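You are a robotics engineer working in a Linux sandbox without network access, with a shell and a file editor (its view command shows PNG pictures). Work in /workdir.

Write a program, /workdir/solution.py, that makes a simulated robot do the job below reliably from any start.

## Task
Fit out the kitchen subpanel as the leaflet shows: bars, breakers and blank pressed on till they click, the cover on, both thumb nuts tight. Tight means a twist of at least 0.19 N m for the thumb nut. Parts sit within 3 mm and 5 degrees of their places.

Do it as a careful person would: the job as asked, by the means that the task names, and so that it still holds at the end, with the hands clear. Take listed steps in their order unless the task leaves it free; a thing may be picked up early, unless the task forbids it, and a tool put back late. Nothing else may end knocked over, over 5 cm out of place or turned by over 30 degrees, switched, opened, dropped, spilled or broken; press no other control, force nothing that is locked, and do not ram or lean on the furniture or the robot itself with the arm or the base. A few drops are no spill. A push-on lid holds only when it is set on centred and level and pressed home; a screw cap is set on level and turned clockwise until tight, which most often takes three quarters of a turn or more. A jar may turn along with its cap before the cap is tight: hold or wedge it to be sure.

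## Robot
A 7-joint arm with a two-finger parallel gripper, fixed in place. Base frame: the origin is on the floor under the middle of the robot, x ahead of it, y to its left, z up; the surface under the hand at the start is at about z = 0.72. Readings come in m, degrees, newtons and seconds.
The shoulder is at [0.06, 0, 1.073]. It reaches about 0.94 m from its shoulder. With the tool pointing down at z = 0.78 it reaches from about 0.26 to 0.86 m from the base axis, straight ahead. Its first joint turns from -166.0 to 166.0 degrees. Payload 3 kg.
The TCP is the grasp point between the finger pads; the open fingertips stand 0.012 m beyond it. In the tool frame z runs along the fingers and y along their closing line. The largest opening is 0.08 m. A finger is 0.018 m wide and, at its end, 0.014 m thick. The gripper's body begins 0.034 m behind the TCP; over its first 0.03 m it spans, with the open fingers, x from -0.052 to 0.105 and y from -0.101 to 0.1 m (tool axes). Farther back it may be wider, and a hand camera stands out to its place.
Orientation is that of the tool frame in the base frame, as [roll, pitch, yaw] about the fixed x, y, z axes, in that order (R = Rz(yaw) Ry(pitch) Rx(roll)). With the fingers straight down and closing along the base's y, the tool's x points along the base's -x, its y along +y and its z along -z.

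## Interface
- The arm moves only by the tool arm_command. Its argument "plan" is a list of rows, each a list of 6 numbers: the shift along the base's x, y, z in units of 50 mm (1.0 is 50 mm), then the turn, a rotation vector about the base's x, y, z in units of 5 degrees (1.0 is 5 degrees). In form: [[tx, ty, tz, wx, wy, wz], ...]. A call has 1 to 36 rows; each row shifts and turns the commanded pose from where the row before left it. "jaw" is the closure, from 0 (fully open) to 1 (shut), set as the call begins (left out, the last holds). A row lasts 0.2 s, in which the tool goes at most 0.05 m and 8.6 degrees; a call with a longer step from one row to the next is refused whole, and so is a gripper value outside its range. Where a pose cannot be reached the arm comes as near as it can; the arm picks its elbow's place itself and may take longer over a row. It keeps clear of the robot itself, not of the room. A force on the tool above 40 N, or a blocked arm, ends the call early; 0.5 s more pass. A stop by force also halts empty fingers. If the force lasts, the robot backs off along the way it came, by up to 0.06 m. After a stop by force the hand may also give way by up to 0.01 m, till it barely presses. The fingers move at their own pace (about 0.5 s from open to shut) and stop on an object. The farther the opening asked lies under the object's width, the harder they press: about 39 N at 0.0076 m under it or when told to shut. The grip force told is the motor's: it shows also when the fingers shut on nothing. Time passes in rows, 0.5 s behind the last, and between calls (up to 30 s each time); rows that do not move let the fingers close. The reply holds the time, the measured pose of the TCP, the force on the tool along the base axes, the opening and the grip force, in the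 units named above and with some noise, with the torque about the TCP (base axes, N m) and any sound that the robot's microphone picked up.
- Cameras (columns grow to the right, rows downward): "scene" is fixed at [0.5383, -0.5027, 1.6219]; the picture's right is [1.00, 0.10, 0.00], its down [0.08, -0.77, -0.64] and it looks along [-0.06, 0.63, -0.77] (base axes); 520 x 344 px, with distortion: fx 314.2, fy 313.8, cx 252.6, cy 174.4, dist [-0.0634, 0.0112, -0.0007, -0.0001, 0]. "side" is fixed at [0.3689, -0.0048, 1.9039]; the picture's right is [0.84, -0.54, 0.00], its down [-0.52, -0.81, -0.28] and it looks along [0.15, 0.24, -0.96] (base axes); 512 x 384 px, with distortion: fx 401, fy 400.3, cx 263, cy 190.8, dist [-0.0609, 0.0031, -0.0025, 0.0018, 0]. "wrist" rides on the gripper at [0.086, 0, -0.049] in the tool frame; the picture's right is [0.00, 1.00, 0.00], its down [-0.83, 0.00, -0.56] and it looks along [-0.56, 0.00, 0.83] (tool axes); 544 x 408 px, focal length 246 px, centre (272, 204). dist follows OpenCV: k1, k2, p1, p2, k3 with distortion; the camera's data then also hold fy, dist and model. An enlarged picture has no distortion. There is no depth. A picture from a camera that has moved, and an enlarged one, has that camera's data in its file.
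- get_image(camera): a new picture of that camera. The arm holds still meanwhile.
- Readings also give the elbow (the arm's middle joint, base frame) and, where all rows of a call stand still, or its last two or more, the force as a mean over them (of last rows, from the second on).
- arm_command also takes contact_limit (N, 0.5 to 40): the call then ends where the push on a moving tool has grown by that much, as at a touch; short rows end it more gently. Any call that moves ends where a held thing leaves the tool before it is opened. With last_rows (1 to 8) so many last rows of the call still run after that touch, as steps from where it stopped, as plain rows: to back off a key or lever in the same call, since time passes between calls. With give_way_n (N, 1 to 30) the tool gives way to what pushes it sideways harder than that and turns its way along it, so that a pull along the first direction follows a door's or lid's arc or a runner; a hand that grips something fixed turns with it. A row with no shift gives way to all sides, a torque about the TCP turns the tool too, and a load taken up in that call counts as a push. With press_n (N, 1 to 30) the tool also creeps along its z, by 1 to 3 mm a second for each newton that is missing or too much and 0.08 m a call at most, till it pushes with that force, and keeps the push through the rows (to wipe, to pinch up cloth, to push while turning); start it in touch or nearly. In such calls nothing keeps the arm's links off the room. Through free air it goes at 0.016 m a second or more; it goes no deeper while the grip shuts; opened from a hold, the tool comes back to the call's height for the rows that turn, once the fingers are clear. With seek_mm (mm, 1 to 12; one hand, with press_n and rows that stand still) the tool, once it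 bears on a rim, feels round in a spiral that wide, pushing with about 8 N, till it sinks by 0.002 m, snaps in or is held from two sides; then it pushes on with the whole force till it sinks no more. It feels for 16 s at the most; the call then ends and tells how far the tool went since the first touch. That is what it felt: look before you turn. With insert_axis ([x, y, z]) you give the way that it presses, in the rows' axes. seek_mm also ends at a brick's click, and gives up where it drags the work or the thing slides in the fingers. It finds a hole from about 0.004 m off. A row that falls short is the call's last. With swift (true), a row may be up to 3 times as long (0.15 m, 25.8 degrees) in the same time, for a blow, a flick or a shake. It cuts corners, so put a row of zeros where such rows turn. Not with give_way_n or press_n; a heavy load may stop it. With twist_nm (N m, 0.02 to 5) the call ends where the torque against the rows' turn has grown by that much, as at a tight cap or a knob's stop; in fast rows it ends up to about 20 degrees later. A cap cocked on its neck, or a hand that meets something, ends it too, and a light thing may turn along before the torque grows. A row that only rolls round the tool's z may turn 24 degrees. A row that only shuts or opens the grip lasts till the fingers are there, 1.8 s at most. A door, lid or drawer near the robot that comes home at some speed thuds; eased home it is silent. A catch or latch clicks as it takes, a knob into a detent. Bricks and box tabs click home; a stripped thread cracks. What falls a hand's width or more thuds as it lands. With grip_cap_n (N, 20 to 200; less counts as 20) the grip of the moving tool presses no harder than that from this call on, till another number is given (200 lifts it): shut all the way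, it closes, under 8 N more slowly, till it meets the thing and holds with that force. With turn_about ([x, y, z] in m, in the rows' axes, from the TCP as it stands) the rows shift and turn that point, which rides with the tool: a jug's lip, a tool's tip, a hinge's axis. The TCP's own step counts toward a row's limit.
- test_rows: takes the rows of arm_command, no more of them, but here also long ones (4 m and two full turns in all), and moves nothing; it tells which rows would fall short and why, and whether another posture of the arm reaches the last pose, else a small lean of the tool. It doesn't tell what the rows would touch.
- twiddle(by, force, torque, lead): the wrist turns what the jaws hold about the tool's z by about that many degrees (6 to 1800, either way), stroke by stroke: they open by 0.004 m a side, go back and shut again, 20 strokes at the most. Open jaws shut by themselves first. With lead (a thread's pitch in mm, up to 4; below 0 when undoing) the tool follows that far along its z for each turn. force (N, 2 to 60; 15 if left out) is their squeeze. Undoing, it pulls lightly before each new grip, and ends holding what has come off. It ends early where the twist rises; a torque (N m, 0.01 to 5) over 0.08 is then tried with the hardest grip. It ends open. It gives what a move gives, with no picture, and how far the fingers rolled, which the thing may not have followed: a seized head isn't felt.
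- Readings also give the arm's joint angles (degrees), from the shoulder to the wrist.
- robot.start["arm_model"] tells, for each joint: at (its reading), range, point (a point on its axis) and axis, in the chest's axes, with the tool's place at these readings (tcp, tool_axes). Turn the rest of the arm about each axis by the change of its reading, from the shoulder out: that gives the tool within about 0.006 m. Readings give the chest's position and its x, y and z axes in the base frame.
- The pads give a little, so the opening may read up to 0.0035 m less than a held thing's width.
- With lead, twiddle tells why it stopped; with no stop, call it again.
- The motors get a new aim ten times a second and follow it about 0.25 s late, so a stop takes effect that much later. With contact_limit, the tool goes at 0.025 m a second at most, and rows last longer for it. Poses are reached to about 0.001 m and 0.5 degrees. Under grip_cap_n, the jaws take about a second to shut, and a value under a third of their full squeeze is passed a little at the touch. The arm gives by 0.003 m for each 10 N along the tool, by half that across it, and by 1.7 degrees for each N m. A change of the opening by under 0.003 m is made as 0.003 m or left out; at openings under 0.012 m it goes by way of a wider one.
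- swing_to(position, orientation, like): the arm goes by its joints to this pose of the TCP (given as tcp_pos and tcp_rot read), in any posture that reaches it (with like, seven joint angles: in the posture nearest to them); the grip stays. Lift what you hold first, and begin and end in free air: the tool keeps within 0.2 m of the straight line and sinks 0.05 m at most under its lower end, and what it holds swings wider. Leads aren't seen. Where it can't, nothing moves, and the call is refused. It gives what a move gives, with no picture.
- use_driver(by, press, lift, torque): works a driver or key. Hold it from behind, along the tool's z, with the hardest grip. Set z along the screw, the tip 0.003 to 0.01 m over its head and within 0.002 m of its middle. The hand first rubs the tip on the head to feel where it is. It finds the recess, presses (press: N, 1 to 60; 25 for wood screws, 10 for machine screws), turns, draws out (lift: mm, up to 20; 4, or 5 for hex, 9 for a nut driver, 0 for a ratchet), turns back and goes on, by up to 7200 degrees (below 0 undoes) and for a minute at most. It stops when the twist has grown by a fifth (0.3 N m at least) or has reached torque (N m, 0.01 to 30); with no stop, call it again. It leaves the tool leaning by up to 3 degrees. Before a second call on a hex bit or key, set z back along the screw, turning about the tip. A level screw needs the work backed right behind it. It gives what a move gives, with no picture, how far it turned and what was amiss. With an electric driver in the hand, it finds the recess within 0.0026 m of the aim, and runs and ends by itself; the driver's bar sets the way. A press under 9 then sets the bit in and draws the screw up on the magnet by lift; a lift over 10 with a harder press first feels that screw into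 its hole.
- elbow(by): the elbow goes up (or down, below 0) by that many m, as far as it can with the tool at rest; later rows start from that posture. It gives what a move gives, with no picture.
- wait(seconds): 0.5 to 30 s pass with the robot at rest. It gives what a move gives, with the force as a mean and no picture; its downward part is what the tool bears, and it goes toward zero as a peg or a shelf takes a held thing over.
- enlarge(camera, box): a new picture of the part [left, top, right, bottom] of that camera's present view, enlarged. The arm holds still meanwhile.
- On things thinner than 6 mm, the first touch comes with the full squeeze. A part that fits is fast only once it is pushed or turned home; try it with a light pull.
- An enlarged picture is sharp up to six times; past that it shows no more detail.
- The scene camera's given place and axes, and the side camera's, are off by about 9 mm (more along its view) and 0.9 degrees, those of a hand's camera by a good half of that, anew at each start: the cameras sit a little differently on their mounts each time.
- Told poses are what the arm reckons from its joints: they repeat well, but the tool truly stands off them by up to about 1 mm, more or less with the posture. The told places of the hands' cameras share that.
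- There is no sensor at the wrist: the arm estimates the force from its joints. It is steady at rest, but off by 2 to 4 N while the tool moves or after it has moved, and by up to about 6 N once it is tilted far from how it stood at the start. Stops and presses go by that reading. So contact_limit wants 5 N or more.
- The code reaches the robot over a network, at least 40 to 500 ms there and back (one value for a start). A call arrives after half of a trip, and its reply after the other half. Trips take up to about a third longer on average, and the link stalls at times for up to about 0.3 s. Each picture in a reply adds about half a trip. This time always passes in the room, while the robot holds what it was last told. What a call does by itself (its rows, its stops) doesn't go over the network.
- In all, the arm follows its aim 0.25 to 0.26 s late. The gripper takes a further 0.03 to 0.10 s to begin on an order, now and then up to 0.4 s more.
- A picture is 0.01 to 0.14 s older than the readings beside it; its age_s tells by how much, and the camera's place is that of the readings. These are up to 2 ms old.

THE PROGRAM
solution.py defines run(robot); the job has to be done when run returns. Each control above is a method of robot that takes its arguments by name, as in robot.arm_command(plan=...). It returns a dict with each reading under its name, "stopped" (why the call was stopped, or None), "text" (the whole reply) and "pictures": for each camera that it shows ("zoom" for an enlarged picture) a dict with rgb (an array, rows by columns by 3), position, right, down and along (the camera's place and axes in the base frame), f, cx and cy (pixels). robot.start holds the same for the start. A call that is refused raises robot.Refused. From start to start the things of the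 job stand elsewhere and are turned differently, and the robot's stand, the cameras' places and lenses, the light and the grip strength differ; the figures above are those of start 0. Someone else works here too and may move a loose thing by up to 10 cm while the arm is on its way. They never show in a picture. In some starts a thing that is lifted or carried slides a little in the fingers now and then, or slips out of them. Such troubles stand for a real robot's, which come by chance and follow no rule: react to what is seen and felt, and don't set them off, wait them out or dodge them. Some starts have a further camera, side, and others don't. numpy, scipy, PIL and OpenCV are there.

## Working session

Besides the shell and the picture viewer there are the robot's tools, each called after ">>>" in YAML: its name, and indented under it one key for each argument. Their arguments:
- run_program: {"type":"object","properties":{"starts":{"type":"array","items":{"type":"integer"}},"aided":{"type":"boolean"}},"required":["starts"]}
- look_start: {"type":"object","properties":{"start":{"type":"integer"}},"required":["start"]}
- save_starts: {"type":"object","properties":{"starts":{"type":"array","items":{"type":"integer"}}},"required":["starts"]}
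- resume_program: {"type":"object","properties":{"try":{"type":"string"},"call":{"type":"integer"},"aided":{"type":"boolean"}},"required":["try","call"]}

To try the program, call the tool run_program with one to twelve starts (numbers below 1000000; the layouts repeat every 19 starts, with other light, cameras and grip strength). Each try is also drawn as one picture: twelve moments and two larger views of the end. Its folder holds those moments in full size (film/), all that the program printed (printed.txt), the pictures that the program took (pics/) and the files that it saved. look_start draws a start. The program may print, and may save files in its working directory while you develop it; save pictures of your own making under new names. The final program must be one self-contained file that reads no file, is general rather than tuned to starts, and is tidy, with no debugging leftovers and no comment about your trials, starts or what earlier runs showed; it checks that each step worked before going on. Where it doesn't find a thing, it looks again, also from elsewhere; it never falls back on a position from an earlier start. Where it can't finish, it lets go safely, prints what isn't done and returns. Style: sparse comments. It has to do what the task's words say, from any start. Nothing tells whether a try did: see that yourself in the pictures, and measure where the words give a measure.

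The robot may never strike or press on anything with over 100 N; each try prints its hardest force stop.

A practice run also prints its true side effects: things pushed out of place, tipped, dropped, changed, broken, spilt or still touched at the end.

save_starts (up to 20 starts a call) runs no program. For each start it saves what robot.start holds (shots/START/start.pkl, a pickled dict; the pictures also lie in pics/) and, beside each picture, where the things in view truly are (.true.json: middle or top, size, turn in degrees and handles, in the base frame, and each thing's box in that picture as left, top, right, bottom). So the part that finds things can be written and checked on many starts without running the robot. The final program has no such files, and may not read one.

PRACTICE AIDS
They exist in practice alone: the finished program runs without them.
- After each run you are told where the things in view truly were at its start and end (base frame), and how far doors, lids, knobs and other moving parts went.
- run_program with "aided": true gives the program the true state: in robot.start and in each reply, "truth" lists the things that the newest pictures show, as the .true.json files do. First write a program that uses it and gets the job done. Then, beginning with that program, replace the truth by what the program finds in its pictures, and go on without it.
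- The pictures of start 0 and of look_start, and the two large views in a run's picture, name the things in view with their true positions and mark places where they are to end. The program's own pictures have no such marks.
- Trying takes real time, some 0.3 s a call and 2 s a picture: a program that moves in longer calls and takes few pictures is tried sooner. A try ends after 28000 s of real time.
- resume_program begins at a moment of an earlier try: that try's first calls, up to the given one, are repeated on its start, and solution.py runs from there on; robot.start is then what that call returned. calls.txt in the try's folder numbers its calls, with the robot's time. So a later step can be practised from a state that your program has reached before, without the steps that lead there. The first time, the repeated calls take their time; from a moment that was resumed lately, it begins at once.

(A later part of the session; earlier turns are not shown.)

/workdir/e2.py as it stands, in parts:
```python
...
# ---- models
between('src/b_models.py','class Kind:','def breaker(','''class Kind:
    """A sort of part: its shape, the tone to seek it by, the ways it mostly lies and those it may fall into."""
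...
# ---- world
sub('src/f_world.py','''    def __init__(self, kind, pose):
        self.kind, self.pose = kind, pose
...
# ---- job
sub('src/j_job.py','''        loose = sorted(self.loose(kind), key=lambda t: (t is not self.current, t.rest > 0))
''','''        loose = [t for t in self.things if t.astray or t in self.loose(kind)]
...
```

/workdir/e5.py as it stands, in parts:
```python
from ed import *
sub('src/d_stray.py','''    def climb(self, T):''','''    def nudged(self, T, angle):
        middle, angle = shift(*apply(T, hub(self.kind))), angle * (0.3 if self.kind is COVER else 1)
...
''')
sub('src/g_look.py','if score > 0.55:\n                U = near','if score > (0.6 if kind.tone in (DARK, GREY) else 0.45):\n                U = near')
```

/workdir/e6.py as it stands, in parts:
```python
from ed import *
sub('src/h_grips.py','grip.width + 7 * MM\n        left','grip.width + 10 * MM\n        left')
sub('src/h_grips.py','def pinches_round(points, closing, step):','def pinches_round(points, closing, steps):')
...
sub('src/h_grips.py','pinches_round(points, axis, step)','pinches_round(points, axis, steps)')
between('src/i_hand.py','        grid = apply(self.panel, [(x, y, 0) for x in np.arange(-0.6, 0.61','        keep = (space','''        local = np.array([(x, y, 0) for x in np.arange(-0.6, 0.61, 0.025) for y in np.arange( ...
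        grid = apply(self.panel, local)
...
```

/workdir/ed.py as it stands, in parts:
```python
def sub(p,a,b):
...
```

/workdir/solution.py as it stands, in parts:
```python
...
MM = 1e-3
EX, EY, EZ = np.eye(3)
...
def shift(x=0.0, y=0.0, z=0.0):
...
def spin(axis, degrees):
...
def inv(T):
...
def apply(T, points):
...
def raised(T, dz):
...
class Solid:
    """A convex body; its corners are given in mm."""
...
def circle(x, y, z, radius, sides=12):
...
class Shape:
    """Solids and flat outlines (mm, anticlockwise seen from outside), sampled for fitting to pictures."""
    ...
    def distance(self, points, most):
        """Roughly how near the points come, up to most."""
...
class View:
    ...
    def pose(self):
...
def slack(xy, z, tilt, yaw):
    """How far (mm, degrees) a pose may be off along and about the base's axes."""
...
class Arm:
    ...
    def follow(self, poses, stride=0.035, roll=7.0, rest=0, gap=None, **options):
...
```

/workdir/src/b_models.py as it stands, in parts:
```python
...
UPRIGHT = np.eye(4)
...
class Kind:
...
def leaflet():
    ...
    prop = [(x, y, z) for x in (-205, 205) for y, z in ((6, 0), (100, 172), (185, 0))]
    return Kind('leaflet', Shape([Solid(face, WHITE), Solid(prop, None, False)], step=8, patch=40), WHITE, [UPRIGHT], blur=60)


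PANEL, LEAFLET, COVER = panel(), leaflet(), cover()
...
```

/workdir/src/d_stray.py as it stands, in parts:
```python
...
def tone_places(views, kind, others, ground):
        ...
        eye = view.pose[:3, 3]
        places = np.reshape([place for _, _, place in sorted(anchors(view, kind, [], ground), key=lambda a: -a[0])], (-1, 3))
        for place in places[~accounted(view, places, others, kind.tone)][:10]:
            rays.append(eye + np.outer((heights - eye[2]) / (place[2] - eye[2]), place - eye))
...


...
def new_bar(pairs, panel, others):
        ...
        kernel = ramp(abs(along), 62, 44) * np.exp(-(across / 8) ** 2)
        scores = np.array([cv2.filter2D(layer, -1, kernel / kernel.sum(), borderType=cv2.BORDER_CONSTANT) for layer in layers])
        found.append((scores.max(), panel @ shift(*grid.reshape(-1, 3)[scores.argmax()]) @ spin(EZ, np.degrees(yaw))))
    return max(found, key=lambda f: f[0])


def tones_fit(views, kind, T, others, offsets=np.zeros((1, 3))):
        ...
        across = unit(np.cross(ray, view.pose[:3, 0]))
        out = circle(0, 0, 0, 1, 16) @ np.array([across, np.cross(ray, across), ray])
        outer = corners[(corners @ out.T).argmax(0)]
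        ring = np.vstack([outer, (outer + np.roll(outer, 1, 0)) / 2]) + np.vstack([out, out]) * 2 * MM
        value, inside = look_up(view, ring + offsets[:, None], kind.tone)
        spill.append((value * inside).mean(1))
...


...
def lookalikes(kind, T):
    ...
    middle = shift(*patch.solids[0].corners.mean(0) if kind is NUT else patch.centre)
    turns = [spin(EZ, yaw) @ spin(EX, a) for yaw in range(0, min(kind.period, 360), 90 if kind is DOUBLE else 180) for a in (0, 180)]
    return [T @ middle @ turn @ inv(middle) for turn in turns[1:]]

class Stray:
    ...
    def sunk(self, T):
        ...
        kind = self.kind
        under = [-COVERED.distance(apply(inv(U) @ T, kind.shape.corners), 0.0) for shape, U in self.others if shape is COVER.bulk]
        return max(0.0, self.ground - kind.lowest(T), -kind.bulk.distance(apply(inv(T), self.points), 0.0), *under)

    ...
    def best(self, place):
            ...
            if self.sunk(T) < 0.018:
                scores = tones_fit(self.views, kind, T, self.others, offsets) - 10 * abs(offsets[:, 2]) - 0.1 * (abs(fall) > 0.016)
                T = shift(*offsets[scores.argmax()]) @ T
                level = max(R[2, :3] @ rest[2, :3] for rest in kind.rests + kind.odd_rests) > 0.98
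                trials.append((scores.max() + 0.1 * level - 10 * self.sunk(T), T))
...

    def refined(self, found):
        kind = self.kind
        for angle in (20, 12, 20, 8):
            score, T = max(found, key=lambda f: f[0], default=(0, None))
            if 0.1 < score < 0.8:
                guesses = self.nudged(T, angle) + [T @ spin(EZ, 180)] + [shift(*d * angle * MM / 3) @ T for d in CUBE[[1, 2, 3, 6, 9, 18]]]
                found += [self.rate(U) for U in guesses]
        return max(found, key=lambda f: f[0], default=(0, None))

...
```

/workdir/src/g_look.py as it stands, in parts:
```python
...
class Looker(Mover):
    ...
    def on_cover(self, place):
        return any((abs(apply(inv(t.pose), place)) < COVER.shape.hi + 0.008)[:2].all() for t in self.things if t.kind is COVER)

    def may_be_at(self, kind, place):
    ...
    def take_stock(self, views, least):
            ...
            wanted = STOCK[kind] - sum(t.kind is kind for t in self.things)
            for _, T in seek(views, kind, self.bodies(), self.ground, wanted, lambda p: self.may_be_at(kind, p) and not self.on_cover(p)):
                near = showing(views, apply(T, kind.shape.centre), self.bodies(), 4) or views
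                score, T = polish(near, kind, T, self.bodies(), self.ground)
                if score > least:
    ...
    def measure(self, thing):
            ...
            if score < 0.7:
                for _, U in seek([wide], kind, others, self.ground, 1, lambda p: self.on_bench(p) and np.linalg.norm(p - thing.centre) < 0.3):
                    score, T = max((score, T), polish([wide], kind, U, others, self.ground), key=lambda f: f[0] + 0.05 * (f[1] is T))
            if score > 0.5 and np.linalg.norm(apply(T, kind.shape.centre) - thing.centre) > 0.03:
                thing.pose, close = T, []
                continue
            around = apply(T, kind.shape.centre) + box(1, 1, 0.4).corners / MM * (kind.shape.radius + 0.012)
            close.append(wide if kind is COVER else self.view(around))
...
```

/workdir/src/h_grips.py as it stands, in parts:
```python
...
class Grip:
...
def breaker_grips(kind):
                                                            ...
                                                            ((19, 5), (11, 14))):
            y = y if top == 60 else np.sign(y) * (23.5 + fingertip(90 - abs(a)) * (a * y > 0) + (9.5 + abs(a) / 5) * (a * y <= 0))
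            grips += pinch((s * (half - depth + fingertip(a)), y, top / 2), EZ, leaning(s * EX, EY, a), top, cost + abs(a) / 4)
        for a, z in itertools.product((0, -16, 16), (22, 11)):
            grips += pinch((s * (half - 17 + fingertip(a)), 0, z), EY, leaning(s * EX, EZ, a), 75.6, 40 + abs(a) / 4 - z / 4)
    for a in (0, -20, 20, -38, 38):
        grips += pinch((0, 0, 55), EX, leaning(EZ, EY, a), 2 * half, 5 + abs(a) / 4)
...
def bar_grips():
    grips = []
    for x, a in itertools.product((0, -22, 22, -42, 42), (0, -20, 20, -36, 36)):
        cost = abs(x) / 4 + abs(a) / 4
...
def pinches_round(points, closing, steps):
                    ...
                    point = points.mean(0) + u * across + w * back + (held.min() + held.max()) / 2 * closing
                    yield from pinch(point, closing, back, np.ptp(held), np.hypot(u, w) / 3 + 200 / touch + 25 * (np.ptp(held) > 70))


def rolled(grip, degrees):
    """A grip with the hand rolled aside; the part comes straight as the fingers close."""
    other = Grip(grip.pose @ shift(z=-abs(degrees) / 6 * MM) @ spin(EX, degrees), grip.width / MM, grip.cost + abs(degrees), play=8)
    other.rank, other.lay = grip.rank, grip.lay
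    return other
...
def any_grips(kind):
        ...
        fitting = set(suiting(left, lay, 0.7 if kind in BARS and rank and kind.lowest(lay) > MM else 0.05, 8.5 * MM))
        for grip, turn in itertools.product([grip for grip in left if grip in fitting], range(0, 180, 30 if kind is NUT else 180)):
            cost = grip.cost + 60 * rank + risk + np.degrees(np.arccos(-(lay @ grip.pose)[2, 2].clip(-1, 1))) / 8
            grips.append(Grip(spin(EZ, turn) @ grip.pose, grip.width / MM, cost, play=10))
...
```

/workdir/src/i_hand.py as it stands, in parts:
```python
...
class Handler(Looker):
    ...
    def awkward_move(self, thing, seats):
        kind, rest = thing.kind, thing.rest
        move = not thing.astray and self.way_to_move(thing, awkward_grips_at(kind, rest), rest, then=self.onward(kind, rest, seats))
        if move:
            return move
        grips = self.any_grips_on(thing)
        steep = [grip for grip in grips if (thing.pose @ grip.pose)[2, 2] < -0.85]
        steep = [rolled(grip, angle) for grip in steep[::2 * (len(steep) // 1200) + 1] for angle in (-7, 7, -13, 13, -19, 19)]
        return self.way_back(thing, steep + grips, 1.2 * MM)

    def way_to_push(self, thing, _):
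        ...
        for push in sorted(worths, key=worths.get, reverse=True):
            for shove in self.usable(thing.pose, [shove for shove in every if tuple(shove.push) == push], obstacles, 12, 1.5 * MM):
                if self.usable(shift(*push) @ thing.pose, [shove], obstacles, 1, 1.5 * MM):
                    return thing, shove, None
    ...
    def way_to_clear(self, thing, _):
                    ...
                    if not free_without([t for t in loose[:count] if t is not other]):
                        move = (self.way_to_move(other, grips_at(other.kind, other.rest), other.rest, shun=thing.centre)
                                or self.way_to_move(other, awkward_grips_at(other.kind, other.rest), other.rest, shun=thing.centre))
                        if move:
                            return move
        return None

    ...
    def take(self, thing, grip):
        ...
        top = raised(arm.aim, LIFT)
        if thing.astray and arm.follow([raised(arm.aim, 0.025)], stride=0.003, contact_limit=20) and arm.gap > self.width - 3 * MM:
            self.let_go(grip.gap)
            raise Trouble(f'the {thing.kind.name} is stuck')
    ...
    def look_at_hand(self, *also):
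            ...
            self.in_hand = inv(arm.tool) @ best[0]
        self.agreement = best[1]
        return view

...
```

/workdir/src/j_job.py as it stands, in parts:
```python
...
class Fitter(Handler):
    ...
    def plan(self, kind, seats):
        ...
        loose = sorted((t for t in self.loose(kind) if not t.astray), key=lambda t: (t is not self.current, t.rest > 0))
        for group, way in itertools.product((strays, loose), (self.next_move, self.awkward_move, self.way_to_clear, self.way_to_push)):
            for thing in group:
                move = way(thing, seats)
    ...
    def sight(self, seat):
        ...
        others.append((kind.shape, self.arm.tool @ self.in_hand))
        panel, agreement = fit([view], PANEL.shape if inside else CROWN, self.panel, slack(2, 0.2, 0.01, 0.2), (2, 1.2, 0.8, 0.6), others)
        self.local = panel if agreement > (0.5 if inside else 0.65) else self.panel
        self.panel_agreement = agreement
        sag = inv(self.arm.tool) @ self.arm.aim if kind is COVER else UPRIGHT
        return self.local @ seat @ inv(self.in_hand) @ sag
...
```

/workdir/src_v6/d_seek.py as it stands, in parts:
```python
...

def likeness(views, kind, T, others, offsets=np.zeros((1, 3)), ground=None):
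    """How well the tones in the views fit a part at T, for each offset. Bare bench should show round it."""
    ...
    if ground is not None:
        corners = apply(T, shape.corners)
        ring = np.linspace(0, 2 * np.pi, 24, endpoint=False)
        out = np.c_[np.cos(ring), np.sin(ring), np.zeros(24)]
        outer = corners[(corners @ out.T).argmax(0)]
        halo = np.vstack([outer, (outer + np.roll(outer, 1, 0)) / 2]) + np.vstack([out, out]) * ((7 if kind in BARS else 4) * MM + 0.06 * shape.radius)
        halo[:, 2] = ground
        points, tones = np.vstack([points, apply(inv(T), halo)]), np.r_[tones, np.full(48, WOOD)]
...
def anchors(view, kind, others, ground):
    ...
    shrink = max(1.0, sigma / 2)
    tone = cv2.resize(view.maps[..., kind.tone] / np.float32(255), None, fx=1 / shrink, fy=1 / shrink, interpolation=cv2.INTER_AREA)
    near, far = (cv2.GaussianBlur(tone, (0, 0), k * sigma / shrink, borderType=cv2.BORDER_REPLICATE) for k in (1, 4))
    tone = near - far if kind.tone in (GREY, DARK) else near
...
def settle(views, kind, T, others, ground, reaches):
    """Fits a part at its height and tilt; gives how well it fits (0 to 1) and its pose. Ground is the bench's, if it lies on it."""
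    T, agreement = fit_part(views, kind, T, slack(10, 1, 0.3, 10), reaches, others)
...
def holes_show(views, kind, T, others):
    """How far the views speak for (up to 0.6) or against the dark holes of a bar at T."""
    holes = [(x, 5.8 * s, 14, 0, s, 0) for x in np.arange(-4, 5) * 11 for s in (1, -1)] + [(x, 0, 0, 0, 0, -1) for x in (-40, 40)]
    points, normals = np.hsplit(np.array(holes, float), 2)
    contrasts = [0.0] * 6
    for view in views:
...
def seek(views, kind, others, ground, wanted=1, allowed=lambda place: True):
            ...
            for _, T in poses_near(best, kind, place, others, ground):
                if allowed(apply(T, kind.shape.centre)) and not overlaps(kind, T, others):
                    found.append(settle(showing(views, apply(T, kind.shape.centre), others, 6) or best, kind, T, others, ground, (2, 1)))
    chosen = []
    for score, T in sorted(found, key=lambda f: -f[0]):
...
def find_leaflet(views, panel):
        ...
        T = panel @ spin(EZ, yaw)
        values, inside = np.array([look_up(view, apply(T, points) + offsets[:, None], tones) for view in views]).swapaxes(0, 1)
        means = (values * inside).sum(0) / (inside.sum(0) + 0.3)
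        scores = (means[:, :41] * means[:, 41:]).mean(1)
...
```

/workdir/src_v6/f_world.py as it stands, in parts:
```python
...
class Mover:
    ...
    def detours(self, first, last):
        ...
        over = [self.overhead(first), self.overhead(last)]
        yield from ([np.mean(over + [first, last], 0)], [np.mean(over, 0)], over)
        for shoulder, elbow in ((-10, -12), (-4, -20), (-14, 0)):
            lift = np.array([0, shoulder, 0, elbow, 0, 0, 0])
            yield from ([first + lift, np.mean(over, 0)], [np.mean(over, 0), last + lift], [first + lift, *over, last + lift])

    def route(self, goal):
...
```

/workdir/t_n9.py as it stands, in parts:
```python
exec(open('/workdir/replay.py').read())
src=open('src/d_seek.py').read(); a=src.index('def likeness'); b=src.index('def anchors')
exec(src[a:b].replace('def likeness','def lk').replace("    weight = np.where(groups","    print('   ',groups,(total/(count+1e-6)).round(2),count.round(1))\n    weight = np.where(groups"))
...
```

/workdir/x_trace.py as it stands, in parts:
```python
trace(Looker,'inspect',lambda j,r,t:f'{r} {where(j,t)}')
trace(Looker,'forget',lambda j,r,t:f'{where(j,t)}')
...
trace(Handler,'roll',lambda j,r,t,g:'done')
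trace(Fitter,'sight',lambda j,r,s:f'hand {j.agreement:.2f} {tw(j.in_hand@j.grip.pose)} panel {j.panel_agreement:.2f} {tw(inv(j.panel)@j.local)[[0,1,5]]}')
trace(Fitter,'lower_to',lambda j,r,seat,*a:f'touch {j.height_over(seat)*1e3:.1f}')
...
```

```bash
cd /workdir && cp -r src src_v7 && cat > tidy1.py <<'EOF'
from ed import *
sub('src/b_models.py',"""    return Kind('leaflet', Shape([Solid(face, WHITE), Solid(prop, None, False)], step=8, patch=40), WHITE, [UPRIGHT], blur=60)""",
"""    shape = Shape([Solid(face, WHITE), Solid(prop, None, False)], step=8, patch=40)
    return Kind('leaflet', shape, WHITE, [UPRIGHT], blur=60)""")
sub('src/d_seek.py',"""        halo = np.vstack([outer, (outer + np.roll(outer, 1, 0)) / 2]) + np.vstack([out, out]) * ((7 if kind in BARS else 4) * MM + 0.06 * shape.radius)
""","""        halo = ring_round(corners, out, (7 if kind in BARS else 4) * MM + 0.06 * shape.radius)
""")
sub('src/d_seek.py',"""        corners = apply(T, shape.corners)
        ring = np.linspace(0, 2 * np.pi, 24, endpoint=False)
        out = np.c_[np.cos(ring), np.sin(ring), np.zeros(24)]
        outer = corners[(corners @ out.T).argmax(0)]
        halo = ring_round(corners, out, (7 if kind in BARS else 4) * MM + 0.06 * shape.radius)
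""","""        margin = (7 if kind in BARS else 4) * MM + 0.06 * shape.radius
        halo = ring_round(apply(T, shape.corners), circle(0, 0, 0, 1, 24), margin)
""")
sub('src/d_seek.py',"""def likeness(views,""",'''def ring_round(corners, directions, margin):
    """Points just outside the corners, two for each direction."""
    outer = corners[(corners @ directions.T).argmax(0)]
    return np.vstack([outer, (outer + np.roll(outer, 1, 0)) / 2]) + np.vstack([directions, directions]) * margin


def likeness(views,''')
sub('src/d_stray.py',"""        out = circle(0, 0, 0, 1, 16) @ np.array([across, np.cross(ray, across), ray])
        outer = corners[(corners @ out.T).argmax(0)]
        ring = np.vstack([outer, (outer + np.roll(outer, 1, 0)) / 2]) + np.vstack([out, out]) * 2 * MM
""","""        ring = ring_round(corners, circle(0, 0, 0, 1, 16) @ np.array([across, np.cross(ray, across), ray]), 2 * MM)
""")
sub('src/d_seek.py',"""    tone = cv2.resize(view.maps[..., kind.tone] / np.float32(255), None, fx=1 / shrink, fy=1 / shrink, interpolation=cv2.INTER_AREA)
""","""    tone = view.maps[..., kind.tone] / np.float32(255)
    tone = cv2.resize(tone, None, fx=1 / shrink, fy=1 / shrink, interpolation=cv2.INTER_AREA)
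""")
sub('src/d_seek.py','''"""Fits a part at its height and tilt; gives how well it fits (0 to 1) and its pose. Ground is the bench's, if it lies on it."""''',
'''"""Fits a part at its height and tilt; gives how well it fits (0 to 1) and its pose. Ground is None off the bench."""''')
sub('src/d_seek.py',"""    holes = [(x, 5.8 * s, 14, 0, s, 0) for x in np.arange(-4, 5) * 11 for s in (1, -1)] + [(x, 0, 0, 0, 0, -1) for x in (-40, 40)]
""","""    holes = [(x, 5.8 * s, 14, 0, s, 0) for x in np.arange(-4, 5) * 11 for s in (1, -1)]
    holes += [(x, 0, 0, 0, 0, -1) for x in (-40, 40)]
""")
sub('src/d_seek.py',"""                if allowed(apply(T, kind.shape.centre)) and not overlaps(kind, T, others):
                    found.append(settle(showing(views, apply(T, kind.shape.centre), others, 6) or best, kind, T, others, ground, (2, 1)))
""","""                middle = apply(T, kind.shape.centre)
                if allowed(middle) and not overlaps(kind, T, others):
                    found.append(settle(showing(views, middle, others, 6) or best, kind, T, others, ground, (2, 1)))
""")
sub('src/d_seek.py',"""        values, inside = np.array([look_up(view, apply(T, points) + offsets[:, None], tones) for view in views]).swapaxes(0, 1)
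""","""        spots = apply(T, points) + offsets[:, None]
        values, inside = np.array([look_up(view, spots, tones) for view in views]).swapaxes(0, 1)
""")
sub('src/d_stray.py',"""        places = np.reshape([place for _, _, place in sorted(anchors(view, kind, [], ground), key=lambda a: -a[0])], (-1, 3))
""","""        leads = sorted(anchors(view, kind, [], ground), key=lambda lead: -lead[0])
        places = np.reshape([place for _, _, place in leads], (-1, 3))
""")
sub('src/d_stray.py',"""        scores = np.array([cv2.filter2D(layer, -1, kernel / kernel.sum(), borderType=cv2.BORDER_CONSTANT) for layer in layers])
""","""        kernel /= kernel.sum()
        scores = np.array([cv2.filter2D(layer, -1, kernel, borderType=cv2.BORDER_CONSTANT) for layer in layers])
""")
sub('src/d_stray.py',"""    turns = [spin(EZ, yaw) @ spin(EX, a) for yaw in range(0, min(kind.period, 360), 90 if kind is DOUBLE else 180) for a in (0, 180)]
""","""    yaws = range(0, kind.period, 90 if kind is DOUBLE else 180)
    turns = [spin(EZ, yaw) @ spin(EX, a) for yaw in yaws for a in (0, 180)]
""")
sub('src/d_stray.py',"""        under = [-COVERED.distance(apply(inv(U) @ T, kind.shape.corners), 0.0) for shape, U in self.others if shape is COVER.bulk]
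""","""        covers = [U for shape, U in self.others if shape is COVER.bulk]
        under = [-COVERED.distance(apply(inv(U) @ T, kind.shape.corners), 0.0) for U in covers]
""")
sub('src/d_stray.py',"""                scores = tones_fit(self.views, kind, T, self.others, offsets) - 10 * abs(offsets[:, 2]) - 0.1 * (abs(fall) > 0.016)
""","""                scores = tones_fit(self.views, kind, T, self.others, offsets)
                scores -= 10 * abs(offsets[:, 2]) + 0.1 * (abs(fall) > 0.016)
""")
sub('src/d_stray.py',"""                guesses = self.nudged(T, angle) + [T @ spin(EZ, 180)] + [shift(*d * angle * MM / 3) @ T for d in CUBE[[1, 2, 3, 6, 9, 18]]]
                found += [self.rate(U) for U in guesses]
""","""                shifted = [shift(*d * angle * MM / 3) @ T for d in CUBE if abs(d).sum() == 1]
                found += [self.rate(U) for U in self.nudged(T, angle) + [T @ spin(EZ, 180)] + shifted]
""")
sub('src/d_stray.py',"""    def refined(self, found):
        kind = self.kind
""","""    def refined(self, found):
""")
sub('src/f_world.py',"""            yield from ([first + lift, np.mean(over, 0)], [np.mean(over, 0), last + lift], [first + lift, *over, last + lift])
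""","""            yield from ([first + lift, middle], [middle, last + lift], [first + lift, *over, last + lift])
""")
sub('src/f_world.py',"""        yield from ([np.mean(over + [first, last], 0)], [np.mean(over, 0)], over)
""","""        middle = np.mean(over, 0)
        yield from ([np.mean(over + [first, last], 0)], [middle], over)
""")
sub('src/g_look.py',"""        return any((abs(apply(inv(t.pose), place)) < COVER.shape.hi + 0.008)[:2].all() for t in self.things if t.kind is COVER)
""","""        covers = [t.pose for t in self.things if t.kind is COVER]
        return any((abs(apply(inv(T), place)) < COVER.shape.hi + 0.008)[:2].all() for T in covers)
""")
sub('src/g_look.py',"""            for _, T in seek(views, kind, self.bodies(), self.ground, wanted, lambda p: self.may_be_at(kind, p) and not self.on_cover(p)):
""","""            for _, T in seek(views, kind, self.bodies(), self.ground, wanted,
                             lambda p: self.may_be_at(kind, p) and not self.on_cover(p)):
""")
sub('src/g_look.py',"""                for _, U in seek([wide], kind, others, self.ground, 1, lambda p: self.on_bench(p) and np.linalg.norm(p - thing.centre) < 0.3):
                    score, T = max((score, T), polish([wide], kind, U, others, self.ground), key=lambda f: f[0] + 0.05 * (f[1] is T))
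""","""                for _, U in seek([wide], kind, others, self.ground, 1,
                                 lambda p: self.on_bench(p) and np.linalg.norm(p - thing.centre) < 0.3):
                    rival = polish([wide], kind, U, others, self.ground)
                    if rival[0] > score + 0.05:
                        score, T = rival
""")
sub('src/h_grips.py',"""            y = y if top == 60 else np.sign(y) * (23.5 + fingertip(90 - abs(a)) * (a * y > 0) + (9.5 + abs(a) / 5) * (a * y <= 0))
            grips += pinch((s * (half - depth + fingertip(a)), y, top / 2), EZ, leaning(s * EX, EY, a), top, cost + abs(a) / 4)
""","""            if top < 60:
                y = np.sign(y) * (23.5 + (fingertip(90 - abs(a)) if a * y > 0 else 9.5 + abs(a) / 5))
            point = s * (half - depth + fingertip(a)), y, top / 2
            grips += pinch(point, EZ, leaning(s * EX, EY, a), top, cost + abs(a) / 4)
""")
sub('src/h_grips.py',"""            grips += pinch((s * (half - 17 + fingertip(a)), 0, z), EY, leaning(s * EX, EZ, a), 75.6, 40 + abs(a) / 4 - z / 4)
""","""            point = s * (half - 17 + fingertip(a)), 0, z
            grips += pinch(point, EY, leaning(s * EX, EZ, a), 75.6, 40 + abs(a) / 4 - z / 4)
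""")
sub('src/h_grips.py',"""                    yield from pinch(point, closing, back, np.ptp(held), np.hypot(u, w) / 3 + 200 / touch + 25 * (np.ptp(held) > 70))
""","""                    cost = np.hypot(u, w) / 3 + 200 / touch + 25 * (np.ptp(held) > 70)
                    yield from pinch(point, closing, back, np.ptp(held), cost)
""")
sub('src/h_grips.py',"""    other = Grip(grip.pose @ shift(z=-abs(degrees) / 6 * MM) @ spin(EX, degrees), grip.width / MM, grip.cost + abs(degrees), play=8)
""","""    pose = grip.pose @ shift(z=-abs(degrees) / 6 * MM) @ spin(EX, degrees)
    other = Grip(pose, grip.width / MM, grip.cost + abs(degrees), play=8)
""")
sub('src/h_grips.py',"""        for grip, turn in itertools.product([grip for grip in left if grip in fitting], range(0, 180, 30 if kind is NUT else 180)):
""","""        for grip, turn in itertools.product([grip for grip in left if grip in fitting], turns):
""")
sub('src/h_grips.py',"""    grips = []
    for rank, risk, lay in""","""    grips, turns = [], range(0, 180, 30) if kind is NUT else [0]
    for rank, risk, lay in""")
sub('src/i_hand.py',"""        move = not thing.astray and self.way_to_move(thing, awkward_grips_at(kind, rest), rest, then=self.onward(kind, rest, seats))
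        if move:
            return move
""","""        if not thing.astray:
            move = self.way_to_move(thing, awkward_grips_at(kind, rest), rest, then=self.onward(kind, rest, seats))
            if move:
                return move
""")
sub('src/i_hand.py',"""        steep = [rolled(grip, angle) for grip in steep[::2 * (len(steep) // 1200) + 1] for angle in (-7, 7, -13, 13, -19, 19)]
        return self.way_back(thing, steep + grips, 1.2 * MM)
""","""        steep = steep[::2 * (len(steep) // 1200) + 1]
        askew = [rolled(grip, angle) for grip in steep for angle in (-7, 7, -13, 13, -19, 19)]
        return self.way_back(thing, askew + grips, 1.2 * MM)
""")
sub('src/i_hand.py',"""            for shove in self.usable(thing.pose, [shove for shove in every if tuple(shove.push) == push], obstacles, 12, 1.5 * MM):
""","""            alike = [shove for shove in every if tuple(shove.push) == push]
            for shove in self.usable(thing.pose, alike, obstacles, 12, 1.5 * MM):
""")
sub('src/i_hand.py',"""                        move = (self.way_to_move(other, grips_at(other.kind, other.rest), other.rest, shun=thing.centre)
                                or self.way_to_move(other, awkward_grips_at(other.kind, other.rest), other.rest, shun=thing.centre))
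                        if move:
                            return move
""","""                        for choice in (grips_at, awkward_grips_at):
                            move = self.way_to_move(other, choice(other.kind, other.rest), other.rest, shun=thing.centre)
                            if move:
                                return move
""")
sub('src/i_hand.py',"""        if thing.astray and arm.follow([raised(arm.aim, 0.025)], stride=0.003, contact_limit=20) and arm.gap > self.width - 3 * MM:
            self.let_go""","""        held_back = thing.astray and arm.follow([raised(arm.aim, 0.025)], stride=0.003, contact_limit=20)
        if held_back and arm.gap > self.width - 3 * MM:
            self.let_go""")
sub('src/j_job.py',"""        for group, way in itertools.product((strays, loose), (self.next_move, self.awkward_move, self.way_to_clear, self.way_to_push)):
""","""        ways = self.next_move, self.awkward_move, self.way_to_clear, self.way_to_push
        for group, way in itertools.product((strays, loose), ways):
""")
sub('src/j_job.py',"""        panel, agreement = fit([view], PANEL.shape if inside else CROWN, self.panel, slack(2, 0.2, 0.01, 0.2), (2, 1.2, 0.8, 0.6), others)
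""","""        shape = PANEL.shape if inside else CROWN
        panel, agreement = fit([view], shape, self.panel, slack(2, 0.2, 0.01, 0.2), (2, 1.2, 0.8, 0.6), others)
""")
sub('src/j_job.py',"        self.panel_agreement = agreement\n","")
sub('src/i_hand.py',"        self.agreement = best[1]\n","")
EOF
python3 tidy1.py && awk 'length>124 {print FILENAME":"FNR": "$0}' src/*.py; ./build.sh
python3 - <<'EOF'
p='/workdir/x_trace.py'; s=open(p).read()
s=s.replace("""trace(Looker,'inspect'""","""LAST={}
_fit=fit
def fit(views,shape,*a,**k):
    r=_fit(views,shape,*a,**k)
    if shape is PANEL.shape or shape is CROWN: LAST['panel']=r[1]
    else: LAST['part']=max(LAST.get('part',0),r[1])
    return r
_lah=Handler.look_at_hand
def lah(j,*a):
    LAST['part']=0; v=_lah(j,*a); j.agreement=LAST['part']; return v
Handler.look_at_hand=lah
trace(Looker,'inspect'""",1).replace("{j.panel_agreement:.2f}","{LAST['panel']:.2f}")
open(p,'w').write(s)
EOF
./build.sh src/z_run.py x_lib.py x_trace.py x_all.py x_exa.py; python3 -c "
import solution as s
for k in s.STOCK: print(k.name,[len(s.grips_at(k,r)) for r in range(len(k.rests))])
"; cat src_v7/[a-z]_*.py > /tmp/old.py; cd /tmp && python3 -c "
import old as s
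for k in s.STOCK: print(k.name,[len(s.grips_at(k,r)) for r in range(len(k.rests))])
"
```

```text
2470 solution.py
2585 solution.py
cover [60]
double breaker [40, 94, 94]
red breaker [40, 84, 84]
blue breaker [40, 84, 84]
yellow breaker [40, 84, 84]
ground bar [40, 40]
thumb nut [120]
neutral bar [40, 40]
blank [36]
cover [60]
double breaker [40, 94, 94]
red breaker [40, 84, 84]
blue breaker [40, 84, 84]
yellow breaker [40, 84, 84]
ground bar [40, 40]
thumb nut [120]
neutral bar [40, 40]
blank [36]
```

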